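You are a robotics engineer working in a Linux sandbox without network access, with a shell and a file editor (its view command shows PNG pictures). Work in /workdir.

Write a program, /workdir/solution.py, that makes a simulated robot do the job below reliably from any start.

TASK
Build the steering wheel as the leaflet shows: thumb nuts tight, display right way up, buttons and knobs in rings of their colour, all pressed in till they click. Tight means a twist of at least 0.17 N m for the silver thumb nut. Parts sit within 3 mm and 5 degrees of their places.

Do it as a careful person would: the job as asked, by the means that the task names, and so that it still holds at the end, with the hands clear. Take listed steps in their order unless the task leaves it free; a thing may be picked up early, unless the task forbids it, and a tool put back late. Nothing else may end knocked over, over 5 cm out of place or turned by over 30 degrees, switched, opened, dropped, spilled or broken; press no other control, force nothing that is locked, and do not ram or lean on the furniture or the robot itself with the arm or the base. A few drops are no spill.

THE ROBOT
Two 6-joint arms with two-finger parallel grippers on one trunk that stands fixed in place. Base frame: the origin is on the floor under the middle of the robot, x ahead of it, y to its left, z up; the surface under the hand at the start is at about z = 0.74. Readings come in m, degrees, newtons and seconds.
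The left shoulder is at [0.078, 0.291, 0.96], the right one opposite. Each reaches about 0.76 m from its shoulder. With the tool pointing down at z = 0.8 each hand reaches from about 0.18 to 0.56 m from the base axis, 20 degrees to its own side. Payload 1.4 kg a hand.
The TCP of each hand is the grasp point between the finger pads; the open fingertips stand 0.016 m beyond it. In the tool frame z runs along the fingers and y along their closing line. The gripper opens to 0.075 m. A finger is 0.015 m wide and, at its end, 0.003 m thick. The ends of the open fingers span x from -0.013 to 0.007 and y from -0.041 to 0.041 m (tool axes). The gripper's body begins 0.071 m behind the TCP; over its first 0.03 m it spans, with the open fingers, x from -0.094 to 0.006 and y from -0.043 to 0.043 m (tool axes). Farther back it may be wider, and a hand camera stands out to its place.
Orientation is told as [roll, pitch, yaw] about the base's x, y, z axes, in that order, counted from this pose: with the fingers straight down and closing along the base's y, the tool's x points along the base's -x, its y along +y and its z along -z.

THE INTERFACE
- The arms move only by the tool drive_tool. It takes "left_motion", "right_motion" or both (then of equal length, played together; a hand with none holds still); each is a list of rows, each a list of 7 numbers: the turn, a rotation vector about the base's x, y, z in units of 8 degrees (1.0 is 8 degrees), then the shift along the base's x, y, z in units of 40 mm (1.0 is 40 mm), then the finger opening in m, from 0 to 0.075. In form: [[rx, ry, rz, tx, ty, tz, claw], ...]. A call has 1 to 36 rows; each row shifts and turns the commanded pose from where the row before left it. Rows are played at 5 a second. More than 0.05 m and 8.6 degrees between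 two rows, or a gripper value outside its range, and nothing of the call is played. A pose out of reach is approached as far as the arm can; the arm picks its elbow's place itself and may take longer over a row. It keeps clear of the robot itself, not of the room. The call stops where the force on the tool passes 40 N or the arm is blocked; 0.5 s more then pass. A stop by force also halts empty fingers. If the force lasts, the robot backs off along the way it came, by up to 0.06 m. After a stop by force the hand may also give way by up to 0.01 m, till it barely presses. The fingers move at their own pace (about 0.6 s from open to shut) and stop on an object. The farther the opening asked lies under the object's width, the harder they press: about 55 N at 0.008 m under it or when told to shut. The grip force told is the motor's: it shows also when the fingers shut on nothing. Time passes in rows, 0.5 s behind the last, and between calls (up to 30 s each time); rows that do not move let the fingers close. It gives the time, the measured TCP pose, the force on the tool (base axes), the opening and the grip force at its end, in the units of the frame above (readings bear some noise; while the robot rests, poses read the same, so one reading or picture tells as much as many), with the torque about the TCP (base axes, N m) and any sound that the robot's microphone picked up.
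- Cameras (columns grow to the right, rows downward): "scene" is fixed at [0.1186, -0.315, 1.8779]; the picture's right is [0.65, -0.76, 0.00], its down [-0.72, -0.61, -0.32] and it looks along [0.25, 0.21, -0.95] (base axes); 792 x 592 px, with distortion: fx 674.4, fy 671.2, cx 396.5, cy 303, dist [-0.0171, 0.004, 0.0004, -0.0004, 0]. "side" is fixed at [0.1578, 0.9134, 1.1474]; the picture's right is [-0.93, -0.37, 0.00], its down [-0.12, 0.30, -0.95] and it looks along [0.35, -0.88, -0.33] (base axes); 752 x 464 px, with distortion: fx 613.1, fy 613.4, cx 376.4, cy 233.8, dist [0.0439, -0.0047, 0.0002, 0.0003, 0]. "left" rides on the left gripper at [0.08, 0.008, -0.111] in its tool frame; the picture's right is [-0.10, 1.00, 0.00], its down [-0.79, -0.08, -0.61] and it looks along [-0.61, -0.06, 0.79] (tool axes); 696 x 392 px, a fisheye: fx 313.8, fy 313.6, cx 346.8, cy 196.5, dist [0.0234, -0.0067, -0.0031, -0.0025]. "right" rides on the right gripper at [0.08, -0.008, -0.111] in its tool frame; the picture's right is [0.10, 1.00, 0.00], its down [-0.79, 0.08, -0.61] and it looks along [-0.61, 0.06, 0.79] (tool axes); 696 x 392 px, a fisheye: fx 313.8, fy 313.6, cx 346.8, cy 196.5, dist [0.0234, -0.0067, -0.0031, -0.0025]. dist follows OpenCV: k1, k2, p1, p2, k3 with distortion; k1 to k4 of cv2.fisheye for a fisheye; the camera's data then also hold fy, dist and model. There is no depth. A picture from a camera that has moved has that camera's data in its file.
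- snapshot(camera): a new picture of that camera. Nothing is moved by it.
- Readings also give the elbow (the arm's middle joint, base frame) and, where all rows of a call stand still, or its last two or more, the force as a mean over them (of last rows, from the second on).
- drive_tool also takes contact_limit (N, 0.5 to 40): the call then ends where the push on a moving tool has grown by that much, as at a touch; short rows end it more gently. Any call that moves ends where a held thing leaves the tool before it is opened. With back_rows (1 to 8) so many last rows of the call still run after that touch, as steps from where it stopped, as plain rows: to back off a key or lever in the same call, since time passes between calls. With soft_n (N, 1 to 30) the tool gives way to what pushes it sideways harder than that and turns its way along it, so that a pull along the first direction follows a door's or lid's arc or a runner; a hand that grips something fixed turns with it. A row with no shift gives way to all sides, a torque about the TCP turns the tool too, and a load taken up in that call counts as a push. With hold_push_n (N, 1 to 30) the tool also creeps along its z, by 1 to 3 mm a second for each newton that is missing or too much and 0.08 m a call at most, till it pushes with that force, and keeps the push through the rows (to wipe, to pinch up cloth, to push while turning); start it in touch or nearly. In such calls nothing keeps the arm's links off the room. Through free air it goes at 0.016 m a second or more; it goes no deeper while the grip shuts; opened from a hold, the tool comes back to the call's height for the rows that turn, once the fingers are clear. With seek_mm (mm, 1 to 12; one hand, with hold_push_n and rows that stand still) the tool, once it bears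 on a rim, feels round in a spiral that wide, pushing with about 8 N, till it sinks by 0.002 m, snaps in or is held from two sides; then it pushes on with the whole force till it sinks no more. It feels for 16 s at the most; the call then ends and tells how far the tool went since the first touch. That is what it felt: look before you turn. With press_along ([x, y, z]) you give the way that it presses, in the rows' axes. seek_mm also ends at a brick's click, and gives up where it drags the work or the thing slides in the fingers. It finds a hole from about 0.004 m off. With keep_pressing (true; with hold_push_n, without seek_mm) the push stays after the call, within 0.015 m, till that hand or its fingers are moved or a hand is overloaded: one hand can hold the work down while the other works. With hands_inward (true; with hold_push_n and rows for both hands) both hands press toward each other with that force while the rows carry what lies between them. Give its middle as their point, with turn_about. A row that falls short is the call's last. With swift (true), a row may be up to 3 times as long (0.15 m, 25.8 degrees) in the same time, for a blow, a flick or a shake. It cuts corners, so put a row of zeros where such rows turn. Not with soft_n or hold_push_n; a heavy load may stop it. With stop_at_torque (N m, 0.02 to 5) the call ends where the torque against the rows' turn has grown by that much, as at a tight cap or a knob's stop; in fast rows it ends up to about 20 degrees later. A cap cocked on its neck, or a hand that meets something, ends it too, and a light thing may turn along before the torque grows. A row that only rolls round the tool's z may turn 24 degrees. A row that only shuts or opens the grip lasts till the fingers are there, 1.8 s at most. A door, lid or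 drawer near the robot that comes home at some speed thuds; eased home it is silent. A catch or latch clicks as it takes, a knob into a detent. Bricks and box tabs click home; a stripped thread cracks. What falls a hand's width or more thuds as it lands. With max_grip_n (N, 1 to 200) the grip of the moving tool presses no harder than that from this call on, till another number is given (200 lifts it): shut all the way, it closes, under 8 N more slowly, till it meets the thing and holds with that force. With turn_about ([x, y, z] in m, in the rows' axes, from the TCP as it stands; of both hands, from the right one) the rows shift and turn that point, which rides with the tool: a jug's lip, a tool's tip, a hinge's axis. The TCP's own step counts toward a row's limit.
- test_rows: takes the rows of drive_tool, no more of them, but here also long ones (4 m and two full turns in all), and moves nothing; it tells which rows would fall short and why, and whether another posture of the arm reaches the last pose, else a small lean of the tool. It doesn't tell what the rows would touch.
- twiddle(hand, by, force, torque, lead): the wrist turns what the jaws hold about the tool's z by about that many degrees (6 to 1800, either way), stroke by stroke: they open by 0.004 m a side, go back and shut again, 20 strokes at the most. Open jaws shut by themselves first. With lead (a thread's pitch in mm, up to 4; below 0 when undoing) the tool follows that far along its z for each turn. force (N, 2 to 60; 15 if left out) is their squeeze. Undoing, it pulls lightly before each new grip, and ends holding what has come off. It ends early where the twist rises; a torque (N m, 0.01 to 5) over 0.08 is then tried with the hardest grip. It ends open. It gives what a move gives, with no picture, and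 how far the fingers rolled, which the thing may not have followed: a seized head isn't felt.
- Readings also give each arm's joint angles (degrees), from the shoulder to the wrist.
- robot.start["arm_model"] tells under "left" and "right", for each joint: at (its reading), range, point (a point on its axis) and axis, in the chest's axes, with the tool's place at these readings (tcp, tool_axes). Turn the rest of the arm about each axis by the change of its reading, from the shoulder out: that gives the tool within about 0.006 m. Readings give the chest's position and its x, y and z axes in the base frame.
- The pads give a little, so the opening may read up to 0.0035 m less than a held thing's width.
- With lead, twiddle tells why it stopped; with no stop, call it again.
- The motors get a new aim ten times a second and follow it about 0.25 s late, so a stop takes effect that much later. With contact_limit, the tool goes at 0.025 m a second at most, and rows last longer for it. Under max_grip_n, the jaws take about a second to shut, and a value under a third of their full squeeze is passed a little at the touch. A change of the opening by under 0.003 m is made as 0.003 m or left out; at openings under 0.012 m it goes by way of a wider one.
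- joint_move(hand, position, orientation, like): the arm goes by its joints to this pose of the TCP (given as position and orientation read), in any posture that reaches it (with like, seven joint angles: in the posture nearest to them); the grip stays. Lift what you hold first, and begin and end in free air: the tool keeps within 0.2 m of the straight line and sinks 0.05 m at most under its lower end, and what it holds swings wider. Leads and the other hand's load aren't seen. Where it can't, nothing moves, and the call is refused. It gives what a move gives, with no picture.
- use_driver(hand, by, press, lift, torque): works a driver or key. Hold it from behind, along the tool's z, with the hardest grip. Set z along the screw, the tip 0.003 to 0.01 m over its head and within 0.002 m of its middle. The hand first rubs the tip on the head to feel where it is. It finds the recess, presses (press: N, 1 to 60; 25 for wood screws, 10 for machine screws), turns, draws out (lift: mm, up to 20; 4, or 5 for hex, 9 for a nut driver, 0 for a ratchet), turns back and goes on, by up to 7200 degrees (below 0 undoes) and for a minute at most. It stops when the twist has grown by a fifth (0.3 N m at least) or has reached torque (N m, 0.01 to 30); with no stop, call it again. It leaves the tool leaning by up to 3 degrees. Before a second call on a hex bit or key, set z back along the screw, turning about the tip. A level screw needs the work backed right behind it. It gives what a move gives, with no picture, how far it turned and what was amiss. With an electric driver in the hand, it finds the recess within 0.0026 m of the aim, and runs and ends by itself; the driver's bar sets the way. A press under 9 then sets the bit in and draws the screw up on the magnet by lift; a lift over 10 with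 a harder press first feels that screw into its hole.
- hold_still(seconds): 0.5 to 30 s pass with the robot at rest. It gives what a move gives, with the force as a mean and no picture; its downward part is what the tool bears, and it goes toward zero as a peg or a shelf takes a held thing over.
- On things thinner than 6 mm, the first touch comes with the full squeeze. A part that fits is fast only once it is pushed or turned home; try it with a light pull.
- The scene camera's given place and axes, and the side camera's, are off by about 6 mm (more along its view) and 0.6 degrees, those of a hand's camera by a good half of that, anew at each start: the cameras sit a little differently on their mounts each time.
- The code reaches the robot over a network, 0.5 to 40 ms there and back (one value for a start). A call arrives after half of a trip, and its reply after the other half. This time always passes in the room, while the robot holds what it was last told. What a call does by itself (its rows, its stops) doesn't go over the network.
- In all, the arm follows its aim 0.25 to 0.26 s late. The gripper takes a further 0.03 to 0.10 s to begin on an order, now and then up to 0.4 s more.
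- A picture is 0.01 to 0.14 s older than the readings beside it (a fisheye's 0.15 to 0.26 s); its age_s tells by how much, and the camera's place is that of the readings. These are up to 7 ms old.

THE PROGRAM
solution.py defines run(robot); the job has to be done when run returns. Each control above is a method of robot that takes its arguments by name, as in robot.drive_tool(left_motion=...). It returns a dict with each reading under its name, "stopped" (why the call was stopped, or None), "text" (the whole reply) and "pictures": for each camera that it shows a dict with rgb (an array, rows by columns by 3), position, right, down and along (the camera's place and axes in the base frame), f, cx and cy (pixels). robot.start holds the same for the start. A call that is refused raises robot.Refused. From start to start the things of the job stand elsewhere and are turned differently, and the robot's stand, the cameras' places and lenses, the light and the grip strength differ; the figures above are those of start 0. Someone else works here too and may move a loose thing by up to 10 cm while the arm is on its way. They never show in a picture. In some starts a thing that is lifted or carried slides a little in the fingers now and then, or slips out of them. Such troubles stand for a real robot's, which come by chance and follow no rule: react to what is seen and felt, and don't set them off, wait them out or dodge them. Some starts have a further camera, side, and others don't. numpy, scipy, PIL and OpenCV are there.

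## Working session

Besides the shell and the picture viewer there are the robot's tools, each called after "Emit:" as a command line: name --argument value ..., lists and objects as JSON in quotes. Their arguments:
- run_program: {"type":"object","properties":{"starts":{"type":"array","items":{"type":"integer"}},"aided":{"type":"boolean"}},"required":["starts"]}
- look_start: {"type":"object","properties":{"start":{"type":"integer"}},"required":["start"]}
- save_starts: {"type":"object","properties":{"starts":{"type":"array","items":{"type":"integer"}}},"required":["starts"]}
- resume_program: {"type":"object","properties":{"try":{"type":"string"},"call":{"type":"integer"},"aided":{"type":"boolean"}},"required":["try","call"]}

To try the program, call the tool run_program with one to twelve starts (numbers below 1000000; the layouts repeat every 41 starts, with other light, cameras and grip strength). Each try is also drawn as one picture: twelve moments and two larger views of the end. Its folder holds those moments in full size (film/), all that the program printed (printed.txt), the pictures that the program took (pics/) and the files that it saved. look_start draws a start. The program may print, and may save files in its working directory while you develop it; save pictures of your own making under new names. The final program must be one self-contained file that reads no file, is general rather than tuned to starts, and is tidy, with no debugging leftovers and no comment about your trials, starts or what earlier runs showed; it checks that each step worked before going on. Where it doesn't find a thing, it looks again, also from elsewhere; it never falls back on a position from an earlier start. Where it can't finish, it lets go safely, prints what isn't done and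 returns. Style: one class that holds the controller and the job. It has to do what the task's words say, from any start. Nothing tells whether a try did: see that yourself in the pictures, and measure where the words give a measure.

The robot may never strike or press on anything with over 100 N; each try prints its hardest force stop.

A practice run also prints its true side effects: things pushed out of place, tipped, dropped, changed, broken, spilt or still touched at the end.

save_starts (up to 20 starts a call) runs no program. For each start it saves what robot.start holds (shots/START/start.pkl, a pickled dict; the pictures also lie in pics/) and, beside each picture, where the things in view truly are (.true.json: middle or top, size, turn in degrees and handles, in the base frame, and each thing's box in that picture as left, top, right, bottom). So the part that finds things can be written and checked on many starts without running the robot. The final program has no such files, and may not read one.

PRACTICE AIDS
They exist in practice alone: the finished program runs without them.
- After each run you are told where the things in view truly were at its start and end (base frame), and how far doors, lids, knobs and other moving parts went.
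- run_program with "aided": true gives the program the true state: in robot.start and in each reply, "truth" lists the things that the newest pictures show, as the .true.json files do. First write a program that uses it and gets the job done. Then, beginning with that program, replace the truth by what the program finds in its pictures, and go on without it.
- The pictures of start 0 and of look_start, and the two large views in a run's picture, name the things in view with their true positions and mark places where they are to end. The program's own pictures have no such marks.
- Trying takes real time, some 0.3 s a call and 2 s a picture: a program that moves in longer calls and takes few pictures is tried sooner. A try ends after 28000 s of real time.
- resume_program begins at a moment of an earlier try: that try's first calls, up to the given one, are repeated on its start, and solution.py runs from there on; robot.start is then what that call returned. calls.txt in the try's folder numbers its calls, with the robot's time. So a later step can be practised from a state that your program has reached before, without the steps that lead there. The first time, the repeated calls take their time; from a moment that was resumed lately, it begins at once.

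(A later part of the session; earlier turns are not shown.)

```bash
cd /workdir; cat src/p7_core.py
```

```text
# ---------------------------------------------------------------- the controller and the job

PLAY, PLAY_MEMORY, BACKLASH = math.radians(0.35), math.radians(60), math.radians(0.12)
DETOUR = 0.7
TOUR = ((-51, 0.27, -40), (-45, 0.36, 0), (-35, 0.58, 0), (0, 0.55, 0), (30, 0.4, 0), (-8, 0.38, 0), (10, 0.19, 70))  # angle, reach, yaw
OFFSETS, STAND = np.diag(np.radians([0.5, 0.5, 0.5, 4, 1.7, 2]) ** 2), spread_of(2.5, 2.5, 2.5, 0, 0, 0)
FIT_NOISE = spread_of(0.25, 0.25, 0.25, 0.12, 0.12, 0.12)
SLIDE = spread_of(4, 0.7, 4, 2, 9, 3)


def lever(point, origin):
    """Turns a step about origin into the same step about point."""
    matrix = np.eye(6)
    matrix[:3, 3:] = np.cross(np.eye(3), point - origin).T
    return matrix


def upright(T):
    U, _, V = np.linalg.svd(T[:3, :3])
    return pose(T[:3, 3], U @ V)


def eased(length):
    """The shares of a way of this length after each row; no row goes farther than 1, and the first and last go less."""
    count = 1
    while True:
        speeds = np.minimum(np.minimum(np.arange(1, count + 1) / 2.0, np.arange(count, 0, -1) / 4.0), 1.0)
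        if speeds.sum() >= length:
            return np.cumsum(speeds) / speeds.sum()
        count += 1


def row_length(step):
    return max(np.linalg.norm(step[:3]) / 0.04, math.degrees(np.linalg.norm(step[3:])) / 8, 1e-6)


class Trouble(Exception):
    """A step did not come off."""


class WheelBuilder:
    """Keeps one Kalman filter over the arms' errors, the cameras' mounts and the things' poses, and does the job."""

    def __init__(self, robot):
        self.robot, self.reading = robot, robot.start
        self.fixtures, self.parts = make_fixtures(), make_parts()
        self.things = {item["name"]: item for item in self.fixtures + self.parts}
        self.known, self.seated, self.done, self.efforts, self.blocks = set(), {}, [], [], []
        self.parked, self.calibrated, self.brought, self.clicked, self.overturned, self.misfits, self.lost = (set() for _ in range(7))
        self.bare = np.zeros(GRID.shape[:2], bool)
        self.failed_holds, self.tried_places = ({name: [] for name in self.things} for _ in range(2))
        self.false_places, self.patience = [], {part["name"]: 20 for part in self.parts}
        self.held, self.random = None, np.random.default_rng(0)
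        self.opening = {hand: min(max(self.reading[hand + "_grip_width"], 0.0), WIDE_OPEN) for hand in HANDS}
        self.value, self.carrier, self.slot, self.spread = {}, {}, {}, np.zeros((0, 0))
        self.told_mount, self.angles, self.aim = {}, {}, {}
        for hand in HANDS:
            told = told_tool(self.reading, hand)
            self.angles[hand], self.aim[hand] = arm_angles(hand, told), told
            self.told_mount[hand] = inverse(told) @ upright(told_camera(self.reading["pictures"][hand]))
            self.believe(hand + " offset", np.radians([0, 0, 0.6, 0, 0, 0]), OFFSETS)
            self.believe(hand + " stand", np.r_[-1.5 * MM * UP, 0, 0, 0], STAND)
            self.believe(hand + " play", np.zeros(6), np.eye(6) * PLAY ** 2)
            self.believe(hand + " camera", self.told_mount[hand], spread_of(3.5, 2.5, 4, 0.3, 0.3, 0.3), hand)
            self.believe(hand + " fingers", np.eye(4), spread_of(0.1, 0.1, 0.1, 0.05, 0.05, 0.05), hand)

    # ------------------------------------------------------------ what is believed

    def believe(self, name, value, spread, carrier=None, anchor=None):
        """Starts afresh on six unknowns: joint errors, or a pose in the room or in the carrier's tool frame.
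        A pose with an anchor is known against that one."""
        if name not in self.slot:
            self.slot[name] = slice(len(self.spread), len(self.spread) + 6)
            self.spread = np.pad(self.spread, (0, 6))
        rows = self.sensitivity(anchor, value[:3, 3]) if anchor else np.zeros((6, len(self.spread)))
        slot, shared = self.slot[name], rows @ self.spread
        self.spread[slot, :], self.spread[:, slot] = shared, shared.T
        self.spread[slot, slot] = shared @ rows.T + spread
        self.value[name], self.carrier[name] = value, carrier

    def loosen(self, name, spread):
        self.spread[self.slot[name], self.slot[name]] += spread

    def joint_error(self, hand):
        return self.value[hand + " offset"] + self.value[hand + " play"]

    def stand(self, hand):
        """How far an arm is shifted: its joints' offsets turn the tool, but leave it in place amid its reach."""
        read, true = arm_pose(hand, MIDDLE_ANGLES + np.outer((0, 1), self.value[hand + " offset"]))[0][:, :3, 3]
        return self.value[hand + " stand"][:3] + read - true

    def true_arm(self, hand, angles):
        return arm_pose(hand, angles + self.joint_error(hand), self.stand(hand))

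    def read_angles(self, hand, poses):
        """What the joints read when the tool truly is at these poses."""
        return arm_angles(hand, poses, self.stand(hand)) - self.joint_error(hand)

    def tool(self, hand):
        return self.true_arm(hand, self.angles[hand])[0]

    def base(self):
        """The thing that the seats are measured from."""
        return "wheel plate" if "wheel plate" in self.seated else "jig"

    def seat_of(self, part):
        return self.value[self.base()] @ inverse(self.things[self.base()].get("seat", np.eye(4))) @ part["seat"]

    def where(self, name):
        if name in self.seated:
            return self.seat_of(self.things[name])
        carrier = self.carrier[name]
        return self.value[name] if carrier is None else self.tool(carrier) @ self.value[name]

    def resting(self, part):
        """Where a part is, also a loose nut that only looks the right way up; a round part that lies is taken to have its x downward."""
        T = self.where(part["name"]) @ (NUT_OVERTURNED if part["name"] in self.overturned - self.misfits else np.eye(4))
        return T @ spin("z", heading(-T[2, :2]) * lies(part, T))

    def centre(self, item):
        return carry(self.where(item["name"]), middle_of(item))

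    def sensitivity(self, name, point):
        """How all the unknowns move a point that rides on this pose."""
        rows, carrier = np.zeros((6, len(self.spread))), self.carrier[name]
        frame = np.eye(3)
        if carrier is not None:
            tool, axes = self.true_arm(carrier, self.angles[carrier])
            middle, middle_axes = self.true_arm(carrier, MIDDLE_ANGLES)
            rows[:, self.slot[carrier + " offset"]] = rows[:, self.slot[carrier + " play"]] = joint_effects(axes, point)
            rows[:3, self.slot[carrier + " offset"]] -= joint_effects(middle_axes, middle[:3, 3])[:3]
            rows[:3, self.slot[carrier + " stand"]] = np.eye(3, 6)
            frame = tool[:3, :3]
        rows[:, self.slot[name]] = lever(point, self.where(name)[:3, 3]) @ np.kron(np.eye(2), frame)
        return rows

    def take_reading(self, reply):
        self.reading, heard = reply, str(reply.get("heard"))
        for hand in HANDS:
            self.follow(hand, told_tool(reply, hand))
        if "pop" in heard:
            self.clicked -= self.under_the_fingers()
        elif "snap" in heard or "click" in heard:
            self.clicked |= self.under_the_fingers()

    def under_the_fingers(self):
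        """The part that a sound came from: a snap is one going home, and a pop one coming loose again."""
        pads = np.array([carry(self.tool(hand), PAD) for hand in HANDS])
        gaps = {part["name"]: np.linalg.norm(carry(self.seat_of(part), corners_of(part["shape"]))[:, None] - pads, axis=2).min()
                for part in self.parts if part["kind"] in CLICKING and part["name"] in self.brought}
        return {name for name, gap in gaps.items() if gap == min(gaps.values()) < 0.04}

    def follow(self, hand, told):
        """The arm is now read at this pose; the farther it went, the less is known of the play in its joints."""
        angles = arm_angles(hand, told)
        moved = np.maximum(abs(angles - self.angles[hand]) - math.radians(0.1), 0.0)
        kept, slot = math.exp(-np.linalg.norm(moved) / PLAY_MEMORY), self.slot[hand + " play"]
        self.value[hand + " play"] = self.value[hand + " play"] * kept
        self.spread[slot, :] *= kept
        self.spread[:, slot] *= kept
        self.loosen(hand + " play", np.diag((1 - kept ** 2) * PLAY ** 2 + np.minimum(moved, BACKLASH) ** 2))
        self.angles[hand] = angles

    # ------------------------------------------------------------ measuring in pictures

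    def settle(self, seconds):
        self.take_reading(self.robot.hold_still(seconds=seconds))

    def snap(self, camera):
        if camera in HANDS and self.angles[camera][2] < math.radians(-35):
            self.settle(0.7)
        picture = self.robot.snapshot(camera=camera)["pictures"][camera]
        if camera in HANDS:
            self.follow(camera, upright(told_camera(picture)) @ inverse(self.told_mount[camera]))
        elif camera + " camera" not in self.value:
            self.believe(camera + " camera", upright(told_camera(picture)), spread_of(7, 7, 10, 0.6, 0.6, 0.6))
        return {**make_view(picture, self.where(camera + " camera"), self.own_solids(camera)), "name": camera}

    def own_solids(self, camera):
        """The parts of the robot that may stand in a camera's way."""
        solids = list(SHELF)
        for hand in HANDS:
            tool, axes = self.true_arm(hand, self.angles[hand])
            solids += moved_shape(tool, gripper_solids(self.reading[hand + "_grip_width"]))
            if hand != camera:
                solids += link_solids(axes) + moved_shape(tool, [prism(rectangle(-94, 103, -45, 45), -190, -90)])
        return solids

    def things_screens(self, but=None):
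        return [planes for name in sorted(self.known - {but}) for planes in screens_of(self.things[name]["shape"], self.where(name))]

    def screens(self, view, but=None):
        """The planes of the solids that may hide a thing from a view's camera."""
        own = [] if but == view["name"] + " fingers" else self.own_solids(view["name"])
        return [body["planes"] for body in own] + self.things_screens(but)

    def relation(self, view, name):
        """How the unknowns move a thing against a view's camera, and the covariance of that."""
        point = self.where(name)[:3, 3]
        rows = self.sensitivity(name, point) - self.sensitivity(view["name"] + " camera", point)
        return rows, rows @ self.spread @ rows.T + spread_of(0.05, 0.05, 0.05, 0.02, 0.02, 0.02)

    def measure(self, view, name, shape=None, tries=0):
        """Fits a thing's edges to a view within what is known of it, beginning there and at so many random poses around."""
        T, view["camera"] = self.where(name), self.where(view["name"] + " camera")
        (rows, doubt), screens = self.relation(view, name), self.screens(view, name)
        distance = np.linalg.norm(T[:3, 3] - view["camera"][:3, 3])
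        reach = int(np.clip(2.5 * math.sqrt(np.trace(doubt[:3, :3])) * view["picture"]["f"] / distance, 5, 26))
        starts = [nudge(T, step) for step in [np.zeros(6), *self.random.multivariate_normal(np.zeros(6), doubt, tries)]]
        fits = [fit_shape(view, shape or self.things[name]["shape"], T, doubt, screens, reach, start) for start in starts]
        most = max(fit["count"] for fit in fits)
        for fit in fits:
            step, whole = step_between(T, fit["pose"]), min(fit["count"] / (0.85 * most), 1.0) if fit["count"] >= 20 else 0.0
            fit.update(rows=rows, doubt=doubt, step=step, merit=fit["share"] * whole - 0.004 * step @ np.linalg.solve(doubt, step))
        return max(fits, key=lambda fit: fit["merit"])

    def accept(self, fit):
        """Lets a fit correct all that is believed."""
        rows, doubt, information = fit["rows"], fit["doubt"], fit["information"]
        tempered = np.linalg.solve(np.eye(6) + information @ FIT_NOISE, information)
        surprise = np.linalg.solve(np.eye(6) + information @ FIT_NOISE, (inverse(doubt) + information) @ fit["step"])
        damping, gain = inverse(np.eye(6) + tempered @ doubt), self.spread @ rows.T
        change = gain @ damping @ surprise
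        self.spread = self.spread - gain @ damping @ tempered @ gain.T
        self.spread = (self.spread + self.spread.T) / 2
        for name, slot in self.slot.items():
            value = self.value[name]
            self.value[name] = value + change[slot] if value.ndim == 1 else nudge(value, change[slot])

    def observe(self, view, name, slack=np.zeros((6, 6)), least=0.45, shape=None):
        """Measures a thing and, if enough of its edges are found, believes the result. It may have moved by the slack."""
        fit = self.measure(view, name, shape)
        if fit["merit"] < 0.85 and fit["count"]:
            self.loosen(name, slack)
            wider = self.measure(view, name, shape, 12)
            small = name in self.things and is_round(self.things[name]) and self.carrier[name]
            if wider["merit"] > max(fit["merit"] + (0.2 if small else 0.08), least):
                fit = wider
            else:
                self.loosen(name, -slack)
        if fit["merit"] > least:
            self.accept(fit)
        return fit["merit"] > least

    def see(self, hand, name):
        """Measures a thing with a hand's camera; if it does not show, once more when the arm has come to rest."""
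        if self.observe(self.snap(hand), name):
            return True
        self.settle(1.0)
        self.loosen(hand + " play", np.eye(6) * PLAY ** 2)
        return self.observe(self.snap(hand), name, least=0.6)

    # ------------------------------------------------------------ finding things

    def tops(self, part):
        """The level tops that a part may lie on: those of loose plates only if it has gone astray."""
        names = [name for name in sorted(self.known - {part["name"]})
                 if name in self.seated or "seat" not in self.things[name] or part["name"] in self.lost]
        return [(self.where(name), self.things[name]["top"]) for name in names if "top" in self.things[name] and self.where(name)[2, 2] > 0.99]

    def decoys(self, look):
        """Solids on which something else looks like this: the leaflet's pictures, and rings like a nut or an overturned button."""
        shapes = {"leaflet": self.things["leaflet"]["shape"], "wheel plate": RING_DISCS * look.get("like_a_ring", False)}
        return [planes for name in sorted(self.known & set(shapes)) for planes in screens_of(shapes[name], self.where(name))]

    def sockets(self, item):
        """Where a part may stand in holes: on a board, or at its seat once it has been brought there."""
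        return [self.where(board["name"]) @ T for board in self.fixtures if board["name"] in self.known
                for kind, T in board.get("sockets", ()) if kind == item.get("kind")] + (
            [self.seat_of(item) @ shift(z=item["proud"] / 2)] if item["name"] in self.brought else [])

    def candidates(self, view, item, near=None):
        """The poses that a thing may have in a view, each with a score for its colours and its edges."""
        view["camera"] = self.where(view["name"] + " camera")
        screens, found = self.screens(view, item["name"]), []
        tops = self.tops(item) if "seat" in item else ()
        for look, sockets in [(item, self.sockets(item))] + ([(item["back"], ())] if "back" in item else []):
            for option in sightings(view, look, tops, sockets, near, self.decoys(look)):
                rivals = sum(other["rest"] == option["rest"] and other["item"] is look for other in found)
                if (len(found) < 10 or rivals < 3) and not is_hidden(option, screens):
                    found.append(with_edges(option, screens, 10 if near else 6))
        found.sort(key=lambda option: -option["score"])
        if item["name"] in self.lost and not is_round(item) and found and found[0]["share"] < 0.75:
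            starts = found[:4] + [{**found[0], "pose": self.where(item["name"])}] * bool(near)
            found += [with_edges(leaning(option, self.random), screens, 10 if near else 6) for option in starts]
        return found

    def discount(self, sighting):
        """Below 1 where things were seen before that were not there, or could not be taken."""
        holds = [hold[:3, 3] for _, hold in self.failed_holds[sighting["item"]["name"]]]
        return np.prod([factor for places, factor in ((self.false_places, 0.7), (holds, 0.8))
                        for place in places if np.linalg.norm(centre_of(sighting) - place) < 0.035])

    def credit(self, sighting):
        """A sighting's score, less if it is partly covered or not to be trusted."""
        view, item = sighting["view"], sighting["item"]
        shown = seen_at(view, view["open"], carry(sighting["pose"], item["halo"])).mean() if "core" in item else 1.0
        return sighting["score"] * (0.4 + 0.6 * shown) * self.discount(sighting)

    def spot(self, view, items, earlier):
        """Looks for these things in a view, the large ones first, and believes the best of these sightings and the earlier ones."""
        self.known -= {item["name"] for item in items}
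        chosen = {}
        for _, group in itertools.groupby(items, lambda item: (item.get("kind") is None, item.get("kind") == "plate")):
            options, taken = [], []
            for item in group:
                kept = [{**earlier[item["name"]], "pose": self.where(item["name"])}] if item["name"] in earlier else []
                if not kept or kept[0]["credit"] < item["clear"]:
                    options += [{**option, "credit": self.credit(option)} for option in self.candidates(view, item) if option["score"] > 0.4]
                options += kept
            for option in sorted(options, key=lambda option: -option["credit"]):
                name, apart = option["item"]["name"], all(np.linalg.norm(centre_of(option) - place) > 0.028 for place in taken)
                if name not in chosen and apart and not is_hidden(option, self.things_screens()):
                    if option["view"] is view:
                        self.note(view, option)
                    self.known.add(name)
                    chosen[name] = option
                    taken.append(centre_of(option))
        return chosen

    def forget(self, part, place):
        """The part is not at this place, where it was seen."""
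        self.known.discard(part["name"])
        self.lost.add(part["name"])
        self.false_places.append(place)

    def note(self, view, sighting):
        name, leans = sighting["item"]["name"], sighting["rest"] == LEANING
        tilt = 9 if leans or lies(sighting["item"], sighting["pose"]) else 0.2
        if sighting["item"].get("kind") == "nut" and name in self.value and sighting["pose"][:3, 2] @ self.where(name)[:3, 2] < -0.7:
            self.overturned ^= {name}
        self.believe(name, sighting["pose"], spread_of(25, 25, 8 if leans else 0.4, tilt, tilt, 9))
        self.known.add(name)
        rows, doubt = self.relation(view, name)
        firm = sighting["information"] + inverse(spread_of(3, 3, 3, 30, 30, 30))
        self.accept({"rows": rows, "doubt": doubt, "information": firm, "step": np.zeros(6)})

    def look_at(self, hand, target, yaw=0.0, pitch=10.0, distance=0.2):
        """A view of a point from the hand's camera, taken as nearly from this way and distance as the arm can."""
        yaws, pitches, distances = combinations(range(-120, 121, 15), range(-20, 61, 10), distance * np.array([1, 1.2, 1.5, 2]))
        leans = tool_pose((0, 0, 0), heading(target - shoulder_of(hand)) + yaws, pitches)
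        cameras = leans @ self.value[hand + " camera"]
        poses = pose(target - unit(cameras[:, :3, 2] - 0.25 * cameras[:, :3, 1]) * distances[:, None] - cameras[:, :3, 3]) @ leans
        ease = self.ease(hand, shift(z=-0.02) @ poses, WIDE_OPEN, self.obstacles())
        eyes, solids = (poses @ self.value[hand + " camera"])[:, :3, 3], self.things_screens()
        covered = sum(hidden(target, eyes, planes, margin) for planes in solids for margin in (0.0, 0.02))
        covered += 3 * is_behind_shelf(eyes, target)
        cost = 3.0 * covered + ((yaws - yaw) / 40) ** 2 + ((pitches - pitch) / 35) ** 2 + ((distances - distance) / 0.08) ** 2
        cost += 100 * np.maximum(0.5 - ease, 0)
        self.opening[hand] = WIDE_OPEN
        if ease[cost.argmin()] > 0:
            self.travel(hand, poses[cost.argmin()])
        return self.snap(hand)

    def take_turn(self, hand):
        """Makes room for this hand and, the first time, learns its errors from several views of the work."""
        self.park(other(hand))
        if hand not in self.calibrated and "jig" in self.known:
            for yaw, pitch, distance in ((0, 0, 0.3), (45, 20, 0.24), (80, -10, 0.28), (0, 35, 0.22), (-45, 20, 0.24), (-80, -10, 0.26)):
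                view = self.look_at(hand, carry(self.where("jig"), (0, -0.025, 0.03)), yaw, pitch, distance)
                self.observe(view, hand + " fingers", least=0.3, shape=finger_edges(self.reading[hand + "_grip_width"]))
                if self.observe(view, self.base()):
                    self.calibrated.add(hand)

    def distrust(self, hand):
        """Has this hand learn its errors anew."""
        self.calibrated.discard(hand)
        self.loosen(hand + " offset", 0.2 * OFFSETS)
        self.loosen(hand + " stand", STAND)

    def views_of_the_bench(self):
        """Views that show the whole bench between them: from above with the arms aside, then under the wheel and all round."""
        for hand in HANDS:
            self.park(hand)
        yield self.snap("scene")
        for hand, ahead in itertools.product(HANDS, (0.065, -0.02) * ("wheel plate" in self.seated)):
            self.take_turn(hand)
            yield self.look_at(hand, carry(self.where("jig"), (-0.1 * side_of(hand), ahead, 0)), -70 * side_of(hand), 25, 0.22)
        for hand, (angle, reach, yaw) in itertools.product(HANDS, TOUR):
            self.take_turn(hand)
            target = shoulder_of(hand) * (1, 1, 0) + carry(spin("z", angle * side_of(hand)), (reach, 0, TABLE))
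            yield self.look_at(hand, target, yaw * side_of(hand), 0, 0.33)
            if angle == 0:
                yield self.snap("scene")

    def search(self, items):
        """Looks all over the bench until each of these things has shown clearly."""
        self.known -= {item["name"] for item in items}
        best = {}
        for view in self.views_of_the_bench():
            best = self.spot(view, items, best)
            if view["name"] == "scene":
                bench = (seen_at(view, colours_of(view)["bench"], GRID) > 0.5).astype(np.uint8)
                self.bare |= cv2.morphologyEx(bench, cv2.MORPH_CLOSE, np.ones((25, 25))) > 0
            if all(item["name"] in best and best[item["name"]]["credit"] >= item["clear"] for item in items):
                return

    def keep_track(self, view, item):
        """Measures a thing that parts stand in; a loose board that does not show where it was may have been moved."""
        if not self.observe(view, item["name"], least=0.6) and "sockets" in item:
            T = self.where(item["name"])
            options = [option for option in self.candidates(view, item, (T[:3, 3], 0.1)) if option["pose"][:3, 0] @ T[:3, 0] > 0.5]
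            best = max(options, key=lambda option: option["score"], default=None)
            if best and best["score"] > item["clear"] and best["share"] > 0.7:
                self.note(view, best)

    def inspect(self, hand, part):
        """Looks closely at a part until two views agree on it, and at what is around it."""
        name, target = part["name"], self.centre(part)
        distance = 0.19 + np.linalg.norm(corners_of(part["shape"]), axis=1).max()
        polls = [[{"pose": self.where(name), "score": 0.15}]]
        self.known.discard(name)

        def votes(option):
            return [max((other["score"] for other in poll if alike(part, other["pose"], option["pose"])), default=0.0) for poll in polls]

        for yaw in (40, -40, 0, 80):
            view = self.look_at(hand, target, yaw, 10, distance)
            for item in self.fixtures[1:3] + [self.things[self.base()]]:
                if item["name"] in self.known and np.linalg.norm(self.centre(item) - target) < 0.2:
                    self.keep_track(view, item)
            polls.append([{**option, "score": option["score"] * self.discount(option)} for option in self.candidates(view, part, (target, 0.13))
                          if option["share"] >= 0.45 * (part["kind"] in CLICKING)])
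            best = max(polls[-1], key=lambda option: sum(votes(option)) + option["score"] / 10, default={"score": 0.0})
            if best["score"] > 0.4:
                if not (name in self.known and alike(part, best["pose"], self.where(name)) and self.observe(view, name)):
                    self.note(view, best)
                target = self.centre(part)
                if sum(vote > 0.4 for vote in votes(best)) > 1:
                    break
        if name not in self.known:
            self.forget(part, target)
            raise Trouble(f"the {name} is not where it was")
        if (self.failed_holds[name] or name in self.lost) and not is_round(part):
            self.observe(view, name, spread_of(3, 3, 4, 12, 12, 5), least=0.7)
        for item in self.parts:
            if item["name"] in self.known - {name, *self.seated} and np.linalg.norm(self.centre(item) - target) < 0.07:
                self.observe(view, item["name"], least=0.6)
```

```bash
cd /workdir; cat src/p6_find.py src/p3_vision.py
```

```text
# ---------------------------------------------------------------- finding things by their colours
# A tint is the logarithm of brightness, of red over green and of green over blue, less those of the bench.

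TINT_AXES = np.array([[1 / 3, 1, 0], [1 / 3, -1, 1], [1 / 3, 0, -1]], np.float32)
TINTS = {"bench": ((-0.1, 0, 0), (0.35, 0.04, 0.06)), "wood": ((-0.2, 0.17, 0.22), (0.3, 0.07, 0.1)),
         "white": ((0.12, -0.075, -0.17), (0.3, 0.05, 0.07)), "grey": ((-0.6, -0.14, -0.28), (0.3, 0.08, 0.12)),
         "black": ((-1.1, -0.07, -0.19), (0.3, 0.08, 0.12)), "screen": ((0, -0.2, -0.06), (0.35, 0.06, 0.09)),
         "red": ((-0.75, 0.95, -0.08), (0.35, 0.25, 0.15)), "yellow": ((-0.5, 0.14, 0.88), (0.35, 0.1, 0.25)),
         "green": ((-0.68, -0.69, 0.33), (0.35, 0.25, 0.2)),
         "orange": ((-0.53, 0.51, 0.44), (0.35, 0.14, 0.18)), "blue": ((-0.57, -0.45, -0.73), (0.35, 0.16, 0.2)),
         "purple": ((-0.59, 0.38, -0.95), (0.35, 0.18, 0.28))}
IN_SOCKET, LEANING, SOCKET_ODDS = -1, -2, 1.25
GRID_STEP = 3 * MM
GRID = np.stack(np.meshgrid(np.arange(-0.05, 0.95, GRID_STEP), np.arange(-0.9, 0.7, GRID_STEP), [TABLE]), -1)[:, :, 0]


def seen_at(view, image, points):
    """What an image of the view holds at these points of the room."""
    return sample(image, to_pixels(view["picture"], carry(inverse(view["camera"]), points)))


def tints_of(view):
    tints = np.log(view["image"] + 0.03) @ TINT_AXES
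    points = GRID[40:-60:4, 70:-60:4]
    samples = seen_at(view, tints, points).reshape(-1, 3)
    areas = seen_at(view, view["open"], points).ravel() / np.linalg.norm(points.reshape(-1, 3) - view["camera"][:3, 3], axis=1) ** 3
    bench = np.array([-0.55, 0.13, 0.3])
    for width in (2.0, 1.5, 1.0, 0.7, 0.5, 0.5):
        weights = areas * np.exp(-0.5 * (((samples - bench) / (width * np.array([0.3, 0.04, 0.06]))) ** 2).sum(1)) + 1e-30
        bench = weights @ samples / weights.sum()
    return tints - bench.astype(np.float32)


def colours_of(view):
    """For each colour, an image of how surely each pixel shows it."""
    if "colours" not in view:
        tints = tints_of(view)
        likeness = {name: np.exp(-0.5 * (((tints - mean) / width) ** 2).sum(2)) for name, (mean, width) in TINTS.items()}
        total = sum(likeness.values()) + 0.01
        maps = {name: (view["open"] * image / total).astype(np.float32) for name, image in likeness.items()}
        maps["dark"] = np.clip(-2.5 * tints[..., 0] - 0.6, 0, 1) * (maps["grey"] + maps["black"] + maps["bench"] + maps["white"])
        maps["paper"] = maps["white"] + maps["grey"] / 2
        maps["rubber"] = maps["grey"] + maps["black"]
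        golden = np.clip((cv2.GaussianBlur(tints[..., 1], (0, 0), 1.0) - 0.09) / 0.06, 0, 1) / 2
        maps["gold"], maps["yellow"] = maps["yellow"] * (0.5 + golden), maps["yellow"] * (1 - golden)
        view["colours"] = maps
    return view["colours"]


def paint_score(view, item, poses, floors, grounds):
    """How well a view shows a thing's colours at these poses, on floors of these heights and colours."""
    def project(points, frames=poses):
        points = carry(frames, points)
        return to_pixels(view["picture"], carry(inverse(view["camera"]), points)), points[..., 2] > floors[:, None]

    colours, matching, seen, whole = colours_of(view), 0.0, 1e-6, 1e-6
    for points, colour, weight in item["paint"]:
        pixels, showing = project(points)
        weights = showing * weight / len(points)
        matching += (sample(colours[colour], pixels) * weights).sum(1)
        seen, whole = seen + (sample(view["open"], pixels) * weights).sum(1), whole + weights.sum(1)
    pixels, _ = project(item["halo"], facing(item, poses, view["camera"][:3, 3]))
    around, ground = sample(view["open"], pixels).sum(1) + 1e-6, sample(colours["bench"], pixels).sum(1)
    for colour in set(grounds) - {"bench"}:
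        ground += sample(colours[colour], pixels).sum(1) * (grounds == colour)
    spill = sample(colours[item["paint"][0][1]], pixels).sum(1) / around
    in_sight = np.minimum(np.minimum(seen / whole, around / pixels.shape[1]) / 0.55, 1.0)
    return (matching / seen - spill) * np.minimum(0.5 + ground / around, 1.0) * in_sight ** 0.7


def pins_shown(view, item, T):
    """How plainly a long part's dark pins show where they would at this pose, from 0 to 1."""
    points = np.array([(side * item["pins"], 0, z) for side in (1, -1) for z in (-1.5, -3.5, -5.5, -7.5)]) * MM
    pin, *beside = np.log(seen_at(view, view["image"], carry(T @ shift(np.array([0, -8, 8]) * MM), points)).mean(-1) + 0.03)
    shows = ~hidden(carry(inverse(T), view["camera"][:3, 3]), points, item["shape"][0]["planes"], 0.0)
    return np.clip(((np.minimum(*beside) - pin) * shows).reshape(2, -1).max(1).min() / 0.25, 0, 1)


def stem_shown(view, item, T, ground):
    """From -1 to 1, whether a knob's stem shows where it would at this pose: before its cap, or dark on a light ground."""
    eye, points, cap = carry(inverse(T), view["camera"][:3, 3]), ball(2.2, 0) * (1, 1, 1.4) - 4 * MM * UP, item["shape"][0]["planes"]
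    colour, dark = (seen_at(view, colours_of(view)[name], carry(T, points)) for name in (item["paint"][0][1], "dark"))
    signs = np.where(hidden(eye, 2 * points - eye, cap, 0.0), 1 - 2 * colour, (dark - 0.4) * (ground in ("bench", "wood")))
    return (signs * ~hidden(eye, points, cap, 0.0)).mean()


def bench_top(view):
    """The cells of the grid that lie well within the bench's outline in a view of all of it."""
    bench = cv2.morphologyEx((seen_at(view, colours_of(view)["bench"], GRID) > 0.5).astype(np.uint8), cv2.MORPH_OPEN, np.ones((5, 5)))
    top = cv2.fillConvexPoly(np.zeros_like(bench), cv2.convexHull(np.argwhere(bench)[:, ::-1].astype(np.int32)), 1) if bench.any() else bench
    return cv2.erode(top, np.ones((9, 9)))


def blobs(view, item, size, near, screens):
    """The places a little over the bench behind which a patch of the thing's colour and size shows."""
    points, cells = GRID + 0.012 * UP, size / GRID_STEP
    flat = seen_at(view, colours_of(view)[item["paint"][0][1]], points)
    flat = cv2.morphologyEx(flat, cv2.MORPH_TOPHAT, np.ones((int(1.8 * cells) | 1,) * 2))
    strength = cv2.GaussianBlur(flat, (0, 0), 0.35 * cells) - cv2.GaussianBlur(flat, (0, 0), 0.9 * cells)
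    peaks = (strength >= cv2.dilate(strength, np.ones((int(cells) | 1,) * 2))) & (strength > 0.04)
    if near is not None:
        peaks &= np.linalg.norm(points[..., :2] - near[0][:2], axis=2) < near[1] + size
    if view["name"] == "scene":
        strength *= np.maximum(bench_top(view), 0.0 if "seat" in item else 0.4)
    places = points[peaks & (strength > 0)][np.argsort(-strength[peaks & (strength > 0)])]
    for planes in screens:
        places = places[~hidden(view["camera"][:3, 3], places, planes, 0.0)]
    return places[:12]


def top_under(point, tops):
    """The height and the colour of what lies under a point."""
    found = [(T[2, 3] + height * MM, colour) for T, (outline, height, colour) in tops
             if cv2.pointPolygonTest(outline.astype(np.float32), tuple(carry(inverse(T), point)[:2] / MM), False) >= 0]
    return max(found, default=(TABLE, "bench"))


def centre_of(sighting):
    return carry(sighting["pose"], middle_of(sighting["item"]))


def is_hidden(sighting, screens):
    """Whether what was sighted would be behind one of these solids, or stand in one as only a nut on its stud does."""
    if sighting["rest"] == IN_SOCKET and sighting["item"]["kind"] == "nut":
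        return False
    eye, centre = sighting["view"]["camera"][:3, 3], centre_of(sighting)
    points = np.array([np.r_[centre, 1], np.r_[centre[:2], sighting["floor"] + 4 * MM, 1]])
    return any(hidden(eye, centre[None], planes, 0.0)[0] or (planes @ points.T).max(0).min() < 1.5 * MM for planes in screens)


def first_guesses(view, item, places, tops):
    """A thing in all its rests and turns on the lines of sight to these places: pose, floor, its colour, and rest."""
    eye, guesses = view["camera"][:3, 3], []
    for place, (rest, resting) in itertools.product(places, enumerate(item["rests"])):
        centre = carry(resting, middle_of(item))
        yaws = (heading(eye - place),) if is_round(item) and abs(resting[2, 2]) > 0.99 else ANY_TURN
        for floor in {TABLE, *(T[2, 3] + top[1] * MM for T, top in tops)}:
            point = eye + (place - eye) * (floor + centre[2] - eye[2]) / (place[2] - eye[2])
            height, ground = top_under(point, tops)
            if height == floor and ground not in item.get("unseen_on", ()):
                guesses += [(shift(*point[:2], floor) @ spin("z", yaw) @ shift(*-centre[:2]) @ resting,
                             floor, item.get("ground", ground), rest) for yaw in yaws]
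    return guesses


def sightings(view, item, tops=(), sockets=(), near=None, screens=()):
    """The likeliest poses of a thing in a view, best first: it rests on the bench or on a top, or stands in a socket."""
    middle, size = middle_of(item), np.linalg.norm(item["halo"] - item["halo"].mean(0), axis=1).mean()
    guesses = first_guesses(view, item, blobs(view, item, size, near, screens), tops)
    guesses += [(T, T[2, 3], top_under(T[:3, 3], tops)[1], IN_SOCKET) for T in sockets]
    if not guesses:
        return []
    poses, floors, grounds, rests = (np.array(column) for column in zip(*guesses))
    axes = np.concatenate([np.zeros((1, 3)), np.eye(3), -np.eye(3)])
    rounds = [(np.array(list(itertools.product(np.linspace(-0.7, 0.7, 5 if size > 0.06 else 0), np.linspace(-0.7, 0.7, 5), [0]))
                        + [(0, 0, 0)]), 0.1)]
    rounds += [(axes * stride, min(0.04 / stride, 0.7)) for stride in np.geomspace(0.25, 0.02, 16)]
    for (moves, alike), keep in zip(rounds, np.geomspace(240, 30, len(rounds)).astype(int)):
        tried = np.repeat(poses[:, None], len(moves), axis=1)
        pivots, free = poses[:, :3, :3] @ middle, (rests != IN_SOCKET) | (moves.max() < 0.06)
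        across = unit((poses[:, :3, 1] - poses[:, :3, 2] / 100) * (1, 1, 0))
        for index, (x, y, yaw) in enumerate(moves):
            twist = turn(UP * yaw)
            tried[free, index, :3, :3] = twist @ poses[free, :3, :3]
            tried[free, index, :3, 3] += (pivots - pivots @ twist.T + size * (x * np.cross(across, UP) + y * across))[free]
        scores = paint_score(view, item, tried.reshape(-1, 4, 4), floors.repeat(len(moves)), grounds.repeat(len(moves)))
        scores = scores.reshape(len(poses), -1) * np.array(item["odds"] + [SOCKET_ODDS])[rests, None]
        order = np.argsort(-scores.max(1))[:2 * keep]
        poses, scores = tried[order, scores.argmax(1)[order]], scores.max(1)[order]
        floors, grounds, rests = floors[order], grounds[order], rests[order]
        centres = poses[:, :3, :3] @ middle + poses[:, :3, 3]
        same = (np.linalg.norm(centres[:, None] - centres, axis=2) < size / 3) & (rests[:, None] == rests)
        same &= np.einsum("aij,bij->ab", poses[:, :3, :3], poses[:, :3, :3]) > 1 + 2 * math.cos(alike)
        order = np.flatnonzero(~np.tril(same, -1).any(1))[:keep]
        poses, scores, floors, grounds, rests = poses[order], scores[order], floors[order], grounds[order], rests[order]
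    return [{"item": item, "view": view, "pose": T, "paint": score, "rest": rest, "floor": floor, "ground": ground}
            for T, score, rest, floor, ground in zip(poses, scores, rests, floors, grounds) if score > 0.25]


def leaning(sighting, random):
    """The same sighting as the colours show it best if the thing leans on something."""
    view, item, poses = sighting["view"], sighting["item"], sighting["pose"][None]
    corners, floors, grounds = corners_of(item["shape"]), np.full(300, sighting["floor"]), np.full(300, sighting["ground"])
    strides = np.r_[np.linalg.norm(corners, axis=1).max() * np.array([0.12, 0.12, 0]), 0.25, 0.25, 0.15]
    for scale in np.geomspace(1, 0.06, 18):
        poses = np.array([nudge(T, random.normal(0, scale, 6) * strides) for T in np.resize(poses, (300, 4, 4))])
        rays = poses[:, :3, 3] - view["camera"][:3, 3]
        rises = np.maximum(floors - lowest(poses, corners), random.normal(0, 0.015 * scale, 300))
        poses[:, :3, 3] += rays * (rises / rays[:, 2])[:, None]
        scores = paint_score(view, item, poses, floors, grounds)
        poses = poses[np.argsort(-scores)[:20]]
    return {**sighting, "pose": poses[0], "paint": 0.9 * scores.max(), "rest": LEANING}


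def with_edges(sighting, screens, reach):
    """A sighting whose pose is fitted to the edges, with a score for its colours and those."""
    view, item, tilt = sighting["view"], sighting["item"], 4 if sighting["rest"] == LEANING else 0.1
    fit = fit_shape(view, item["shape"], sighting["pose"], spread_of(3, 3, tilt, tilt, tilt, 4), screens, reach)
    edges = 0.5 + 0.5 * min(fit["share"], 1.0)
    if is_long(item):
        edges *= edges * (1 + 0.35 * pins_shown(view, item, fit["pose"]))
    elif item.get("kind") == "knob":
        edges *= 1 + 0.5 * stem_shown(view, item, fit["pose"], sighting["ground"])
    if is_round(item) and sighting["ground"] == "black" and sighting["rest"] != IN_SOCKET:
        edges *= min(edges, 1.0)
    return {**sighting, **fit, "score": sighting["paint"] * edges}


# ---------------------------------------------------------------- pictures

def to_pixels(picture, points):
    """Pixels of points that are given in the camera's frame."""
    x, y, z = np.moveaxis(np.asarray(points, float), -1, 0)
    k = picture.get("dist", np.zeros(5))
    if picture.get("model") == "fisheye":
        radius = np.hypot(x, y) + 1e-12
        angle = np.minimum(np.arctan2(radius, z), 1.45)
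        a2 = angle * angle
        scale = angle * (1 + a2 * (k[0] + a2 * (k[1] + a2 * (k[2] + a2 * k[3])))) / radius
        u, v = x * scale, y * scale
    else:
        a, b = x / np.maximum(z, 1e-3), y / np.maximum(z, 1e-3)
        r2 = np.minimum(a * a + b * b, 2.0)
        scale = 1 + r2 * (k[0] + r2 * (k[1] + r2 * k[4]))
        u = a * scale + 2 * k[2] * a * b + k[3] * (r2 + 2 * a * a)
        v = b * scale + k[2] * (r2 + 2 * b * b) + 2 * k[3] * a * b
    return np.stack([picture["f"] * u + picture["cx"], picture.get("fy", picture["f"]) * v + picture["cy"]], -1)


def told_camera(picture):
    return pose(picture["position"], np.array([picture["right"], picture["down"], picture["along"]], float).T)


def in_picture(picture, pixels, border=3):
    rows, columns = picture["rgb"].shape[:2]
    u, v = pixels[..., 0], pixels[..., 1]
    inside = (u > border) & (v > border) & (u < columns - 1 - border) & (v < rows - 1 - border)
    if picture.get("model") == "fisheye":
        inside &= np.hypot(u - picture["cx"], v - picture["cy"]) < 0.485 * columns - border
    return inside


def sample(image, pixels):
    flat = pixels.reshape(pixels.shape[0], -1, 2).astype(np.float32)
    values = cv2.remap(image, flat[..., 0], flat[..., 1], cv2.INTER_LINEAR, borderMode=cv2.BORDER_REPLICATE)
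    return values.reshape(pixels.shape[:-1] + image.shape[2:])


def along_loop(loop, spacing):
    """Evenly spaced points on a closed polygon, and their directions."""
    edges = np.roll(loop, -1, axis=0) - loop
    lengths = np.linalg.norm(edges, axis=1)
    ends = np.cumsum(lengths)
    count = max(int(ends[-1] / spacing), 8)
    run = (np.arange(count) + 0.5) * ends[-1] / count
    which = np.searchsorted(ends, run)
    directions = edges[which] / lengths[which, None]
    return loop[which] + directions * (run - ends[which] + lengths[which])[:, None], directions


def hidden(eye, points, planes, margin):
    """Which points lie behind the convex solid with these planes, grown by margin."""
    room = margin - planes[:, :3] @ eye - planes[:, 3]
    slope = (points - eye) @ planes[:, :3].T
    with np.errstate(divide="ignore", invalid="ignore"):
        crossing = room / slope
    enter = np.where(slope < 0, crossing, 0.0).max(1)
    leave = np.where(slope >= 0, crossing, np.inf).min(1)
    distance = np.linalg.norm(points - eye, axis=1)
    return (enter < leave) & (enter < 1 - 2.5 * max(margin, 0) / distance)


def visible_edges(shape, eye):
    """Points on the edges of a shape that an eye (in its frame) sees: place, direction and contrast."""
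    found = []
    for feature in shape:
        kind, corners = feature["kind"], feature["points"]
        if feature["contrast"] is None:
            continue
        spacing = np.linalg.norm(corners.mean(0) - eye) * feature["spacing"]
        if kind == "solid":
            look = unit(corners.mean(0) - eye)
            across = unit(np.cross(look, np.eye(3)[np.argmin(abs(look))]))
            rays = corners - eye
            flat = np.stack([rays @ across, rays @ np.cross(across, look)], 1) / np.maximum(rays @ look, 1e-3)[:, None]
            points, directions = along_loop(corners[ConvexHull(flat).vertices], spacing)
        else:
            points, directions = along_loop(corners, spacing)
            if np.cross(corners, np.roll(corners, -1, axis=0)).sum(0) @ (eye - corners.mean(0)) < 0:
                continue
            if kind == "wall":
                facing = np.einsum("ij,ij->i", np.cross(directions, UP), eye - points) > 0
                points = points - np.outer(facing * feature["depth"], UP)
        keep = np.ones(len(points), bool)
        for other in shape:
            if other["kind"] == "solid" and other is not feature:
                keep &= ~hidden(eye, points, other["planes"], -0.4 * MM)
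        found.append((points[keep], directions[keep], np.broadcast_to(feature["contrast"], (keep.sum(), 2, 3))))
    if not found:
        return np.zeros((0, 3)), np.zeros((0, 3)), np.zeros((0, 2, 3))
    return tuple(np.concatenate(column) for column in zip(*found))


def edge_table(view, shape, T, screens, reach):
    """Searches across each visible edge of a shape at pose T for steps of the expected contrast.

    Gives how each edge point moves across its edge with the pose and with a swelling of all outlines
    (pixels), and the offsets and weights of the steps that were found.
    """
    picture, to_camera = view["picture"], inverse(view["camera"])
    eye = view["camera"][:3, 3]
    points, directions, contrast = visible_edges(shape, carry(inverse(T), eye))
    points, directions = carry(T, points), directions @ T[:3, :3].T
    pixels = to_pixels(picture, carry(to_camera, points))
    keep = in_picture(picture, pixels, 4)
    for planes in screens:
        keep &= ~hidden(eye, points, planes, 1.2 * MM)
    points, directions, contrast, pixels = points[keep], directions[keep], contrast[keep], pixels[keep]
    if len(points) < 6:
        return None
    rate = np.stack([to_pixels(picture, carry(to_camera, points + 1e-5 * axis)) - pixels for axis in np.eye(3)], 2) / 1e-5
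    tangent = unit(np.einsum("ijk,ik->ij", rate, directions))
    outward = np.stack([-tangent[:, 1], tangent[:, 0]], 1)
    push = np.einsum("ij,ijk->ik", outward, rate)
    jacobian = np.column_stack([push, np.cross(points - T[:3, 3], push), np.ones(len(points))])
    run = np.arange(-reach - 2, reach + 3)
    spots = pixels[:, None] + run[None, :, None] * outward[:, None]
    colours = sum(sample(view["image"], spots + side * tangent[:, None]) for side in (-1.2, 0, 1.2)) / 3
    steepness = np.linalg.norm(colours[:, 2:] - colours[:, :-2], axis=2)
    before, here, after = steepness[:, :-2], steepness[:, 1:-1], steepness[:, 2:]
    peak = (here > before) & (here >= after) & in_picture(picture, spots[:, 2:-2], 2)
    offsets = run[2:-2] + np.clip(0.5 * (before - after) / np.minimum(before - 2 * here + after, -1e-9), -0.5, 0.5)
    logs = np.log(colours + 0.04)
    strength = np.einsum("ijk,ilk->ijl", logs[:, :-4] - logs[:, 4:], contrast).max(2)
    weights = peak * np.clip(1.4 * strength - 0.4, 0, 1)
    return {"jacobian": jacobian, "offsets": offsets, "weights": weights, "points": points,
            "pixels": pixels, "outward": outward, "keep": keep}


def settle_edges(table, prior, lag, widths):
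    """The pose step that lays the edges on their likeliest steps, in ever narrower windows."""
    jacobian, step = table["jacobian"], np.zeros(7)
    swelling = np.diag([0, 0, 0, 0, 0, 0, 1.0])
    for width in widths:
        misses = table["offsets"] - (jacobian @ step)[:, None]
        belief = table["weights"] * np.exp(-0.5 * (misses / width) ** 2)
        total = belief.sum(1)
        trust = total / (total + 0.15)
        aims = (belief * table["offsets"]).sum(1) / (total + 1e-9)
        weight = trust / max(width, 1.0) ** 2
        information = jacobian.T @ (jacobian * weight[:, None]) + swelling
        step = np.linalg.solve(information + np.pad(prior, (0, 1)), jacobian.T @ (weight * aims) + np.r_[prior @ lag, 0])
    information = information[:6, :6] - np.outer(information[:6, 6], information[6, :6]) / information[6, 6]
    return step[:6], information, trust


def fit_shape(view, shape, T, spread, screens=(), reach=8, start=None):
    """Fits a shape to a picture; T is where it is expected, and spread the covariance of that.

    Gives the pose, what the picture tells of it, and the share of the edge points that were found.
    """
    prior = inverse(spread)
    fitted = T if start is None else start
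    for span in (reach, max(reach // 2, 3), 3):
        table = edge_table(view, shape, fitted, screens, span)
        if table is None:
            return {"pose": T, "information": np.zeros((6, 6)), "share": 0.0, "count": 0}
        widths = np.geomspace(max(span / 2.5, 0.8), 0.8, 6)
        step, information, trust = settle_edges(table, prior, step_between(fitted, T), widths)
        fitted = nudge(fitted, step)
    return {"pose": fitted, "information": information, "share": float(trust.mean() / 0.85), "count": len(trust)}


def make_view(picture, camera, solids=()):
    """A picture with its camera's pose, and a mask of the pixels that these solids leave open."""
    image = np.asarray(picture["rgb"], np.float32) / 255
    mask = in_picture(picture, np.stack(np.indices(image.shape[:2])[::-1], -1)).astype(np.float32)
    for body in solids:
        corners = carry(inverse(camera), body["points"])
        points = np.linspace(corners[:, None], corners[None], 6).reshape(-1, 3)
        if (points[:, 2] > 0.02).any():
            pixels = to_pixels(picture, points[points[:, 2] > 0.02])
            cv2.fillConvexPoly(mask, cv2.convexHull(np.clip(pixels, -5000, 5000).round().astype(np.int32)), 0)
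    return {"picture": picture, "camera": camera, "open": mask, "image": cv2.GaussianBlur(image, (0, 0), 0.6)}
```

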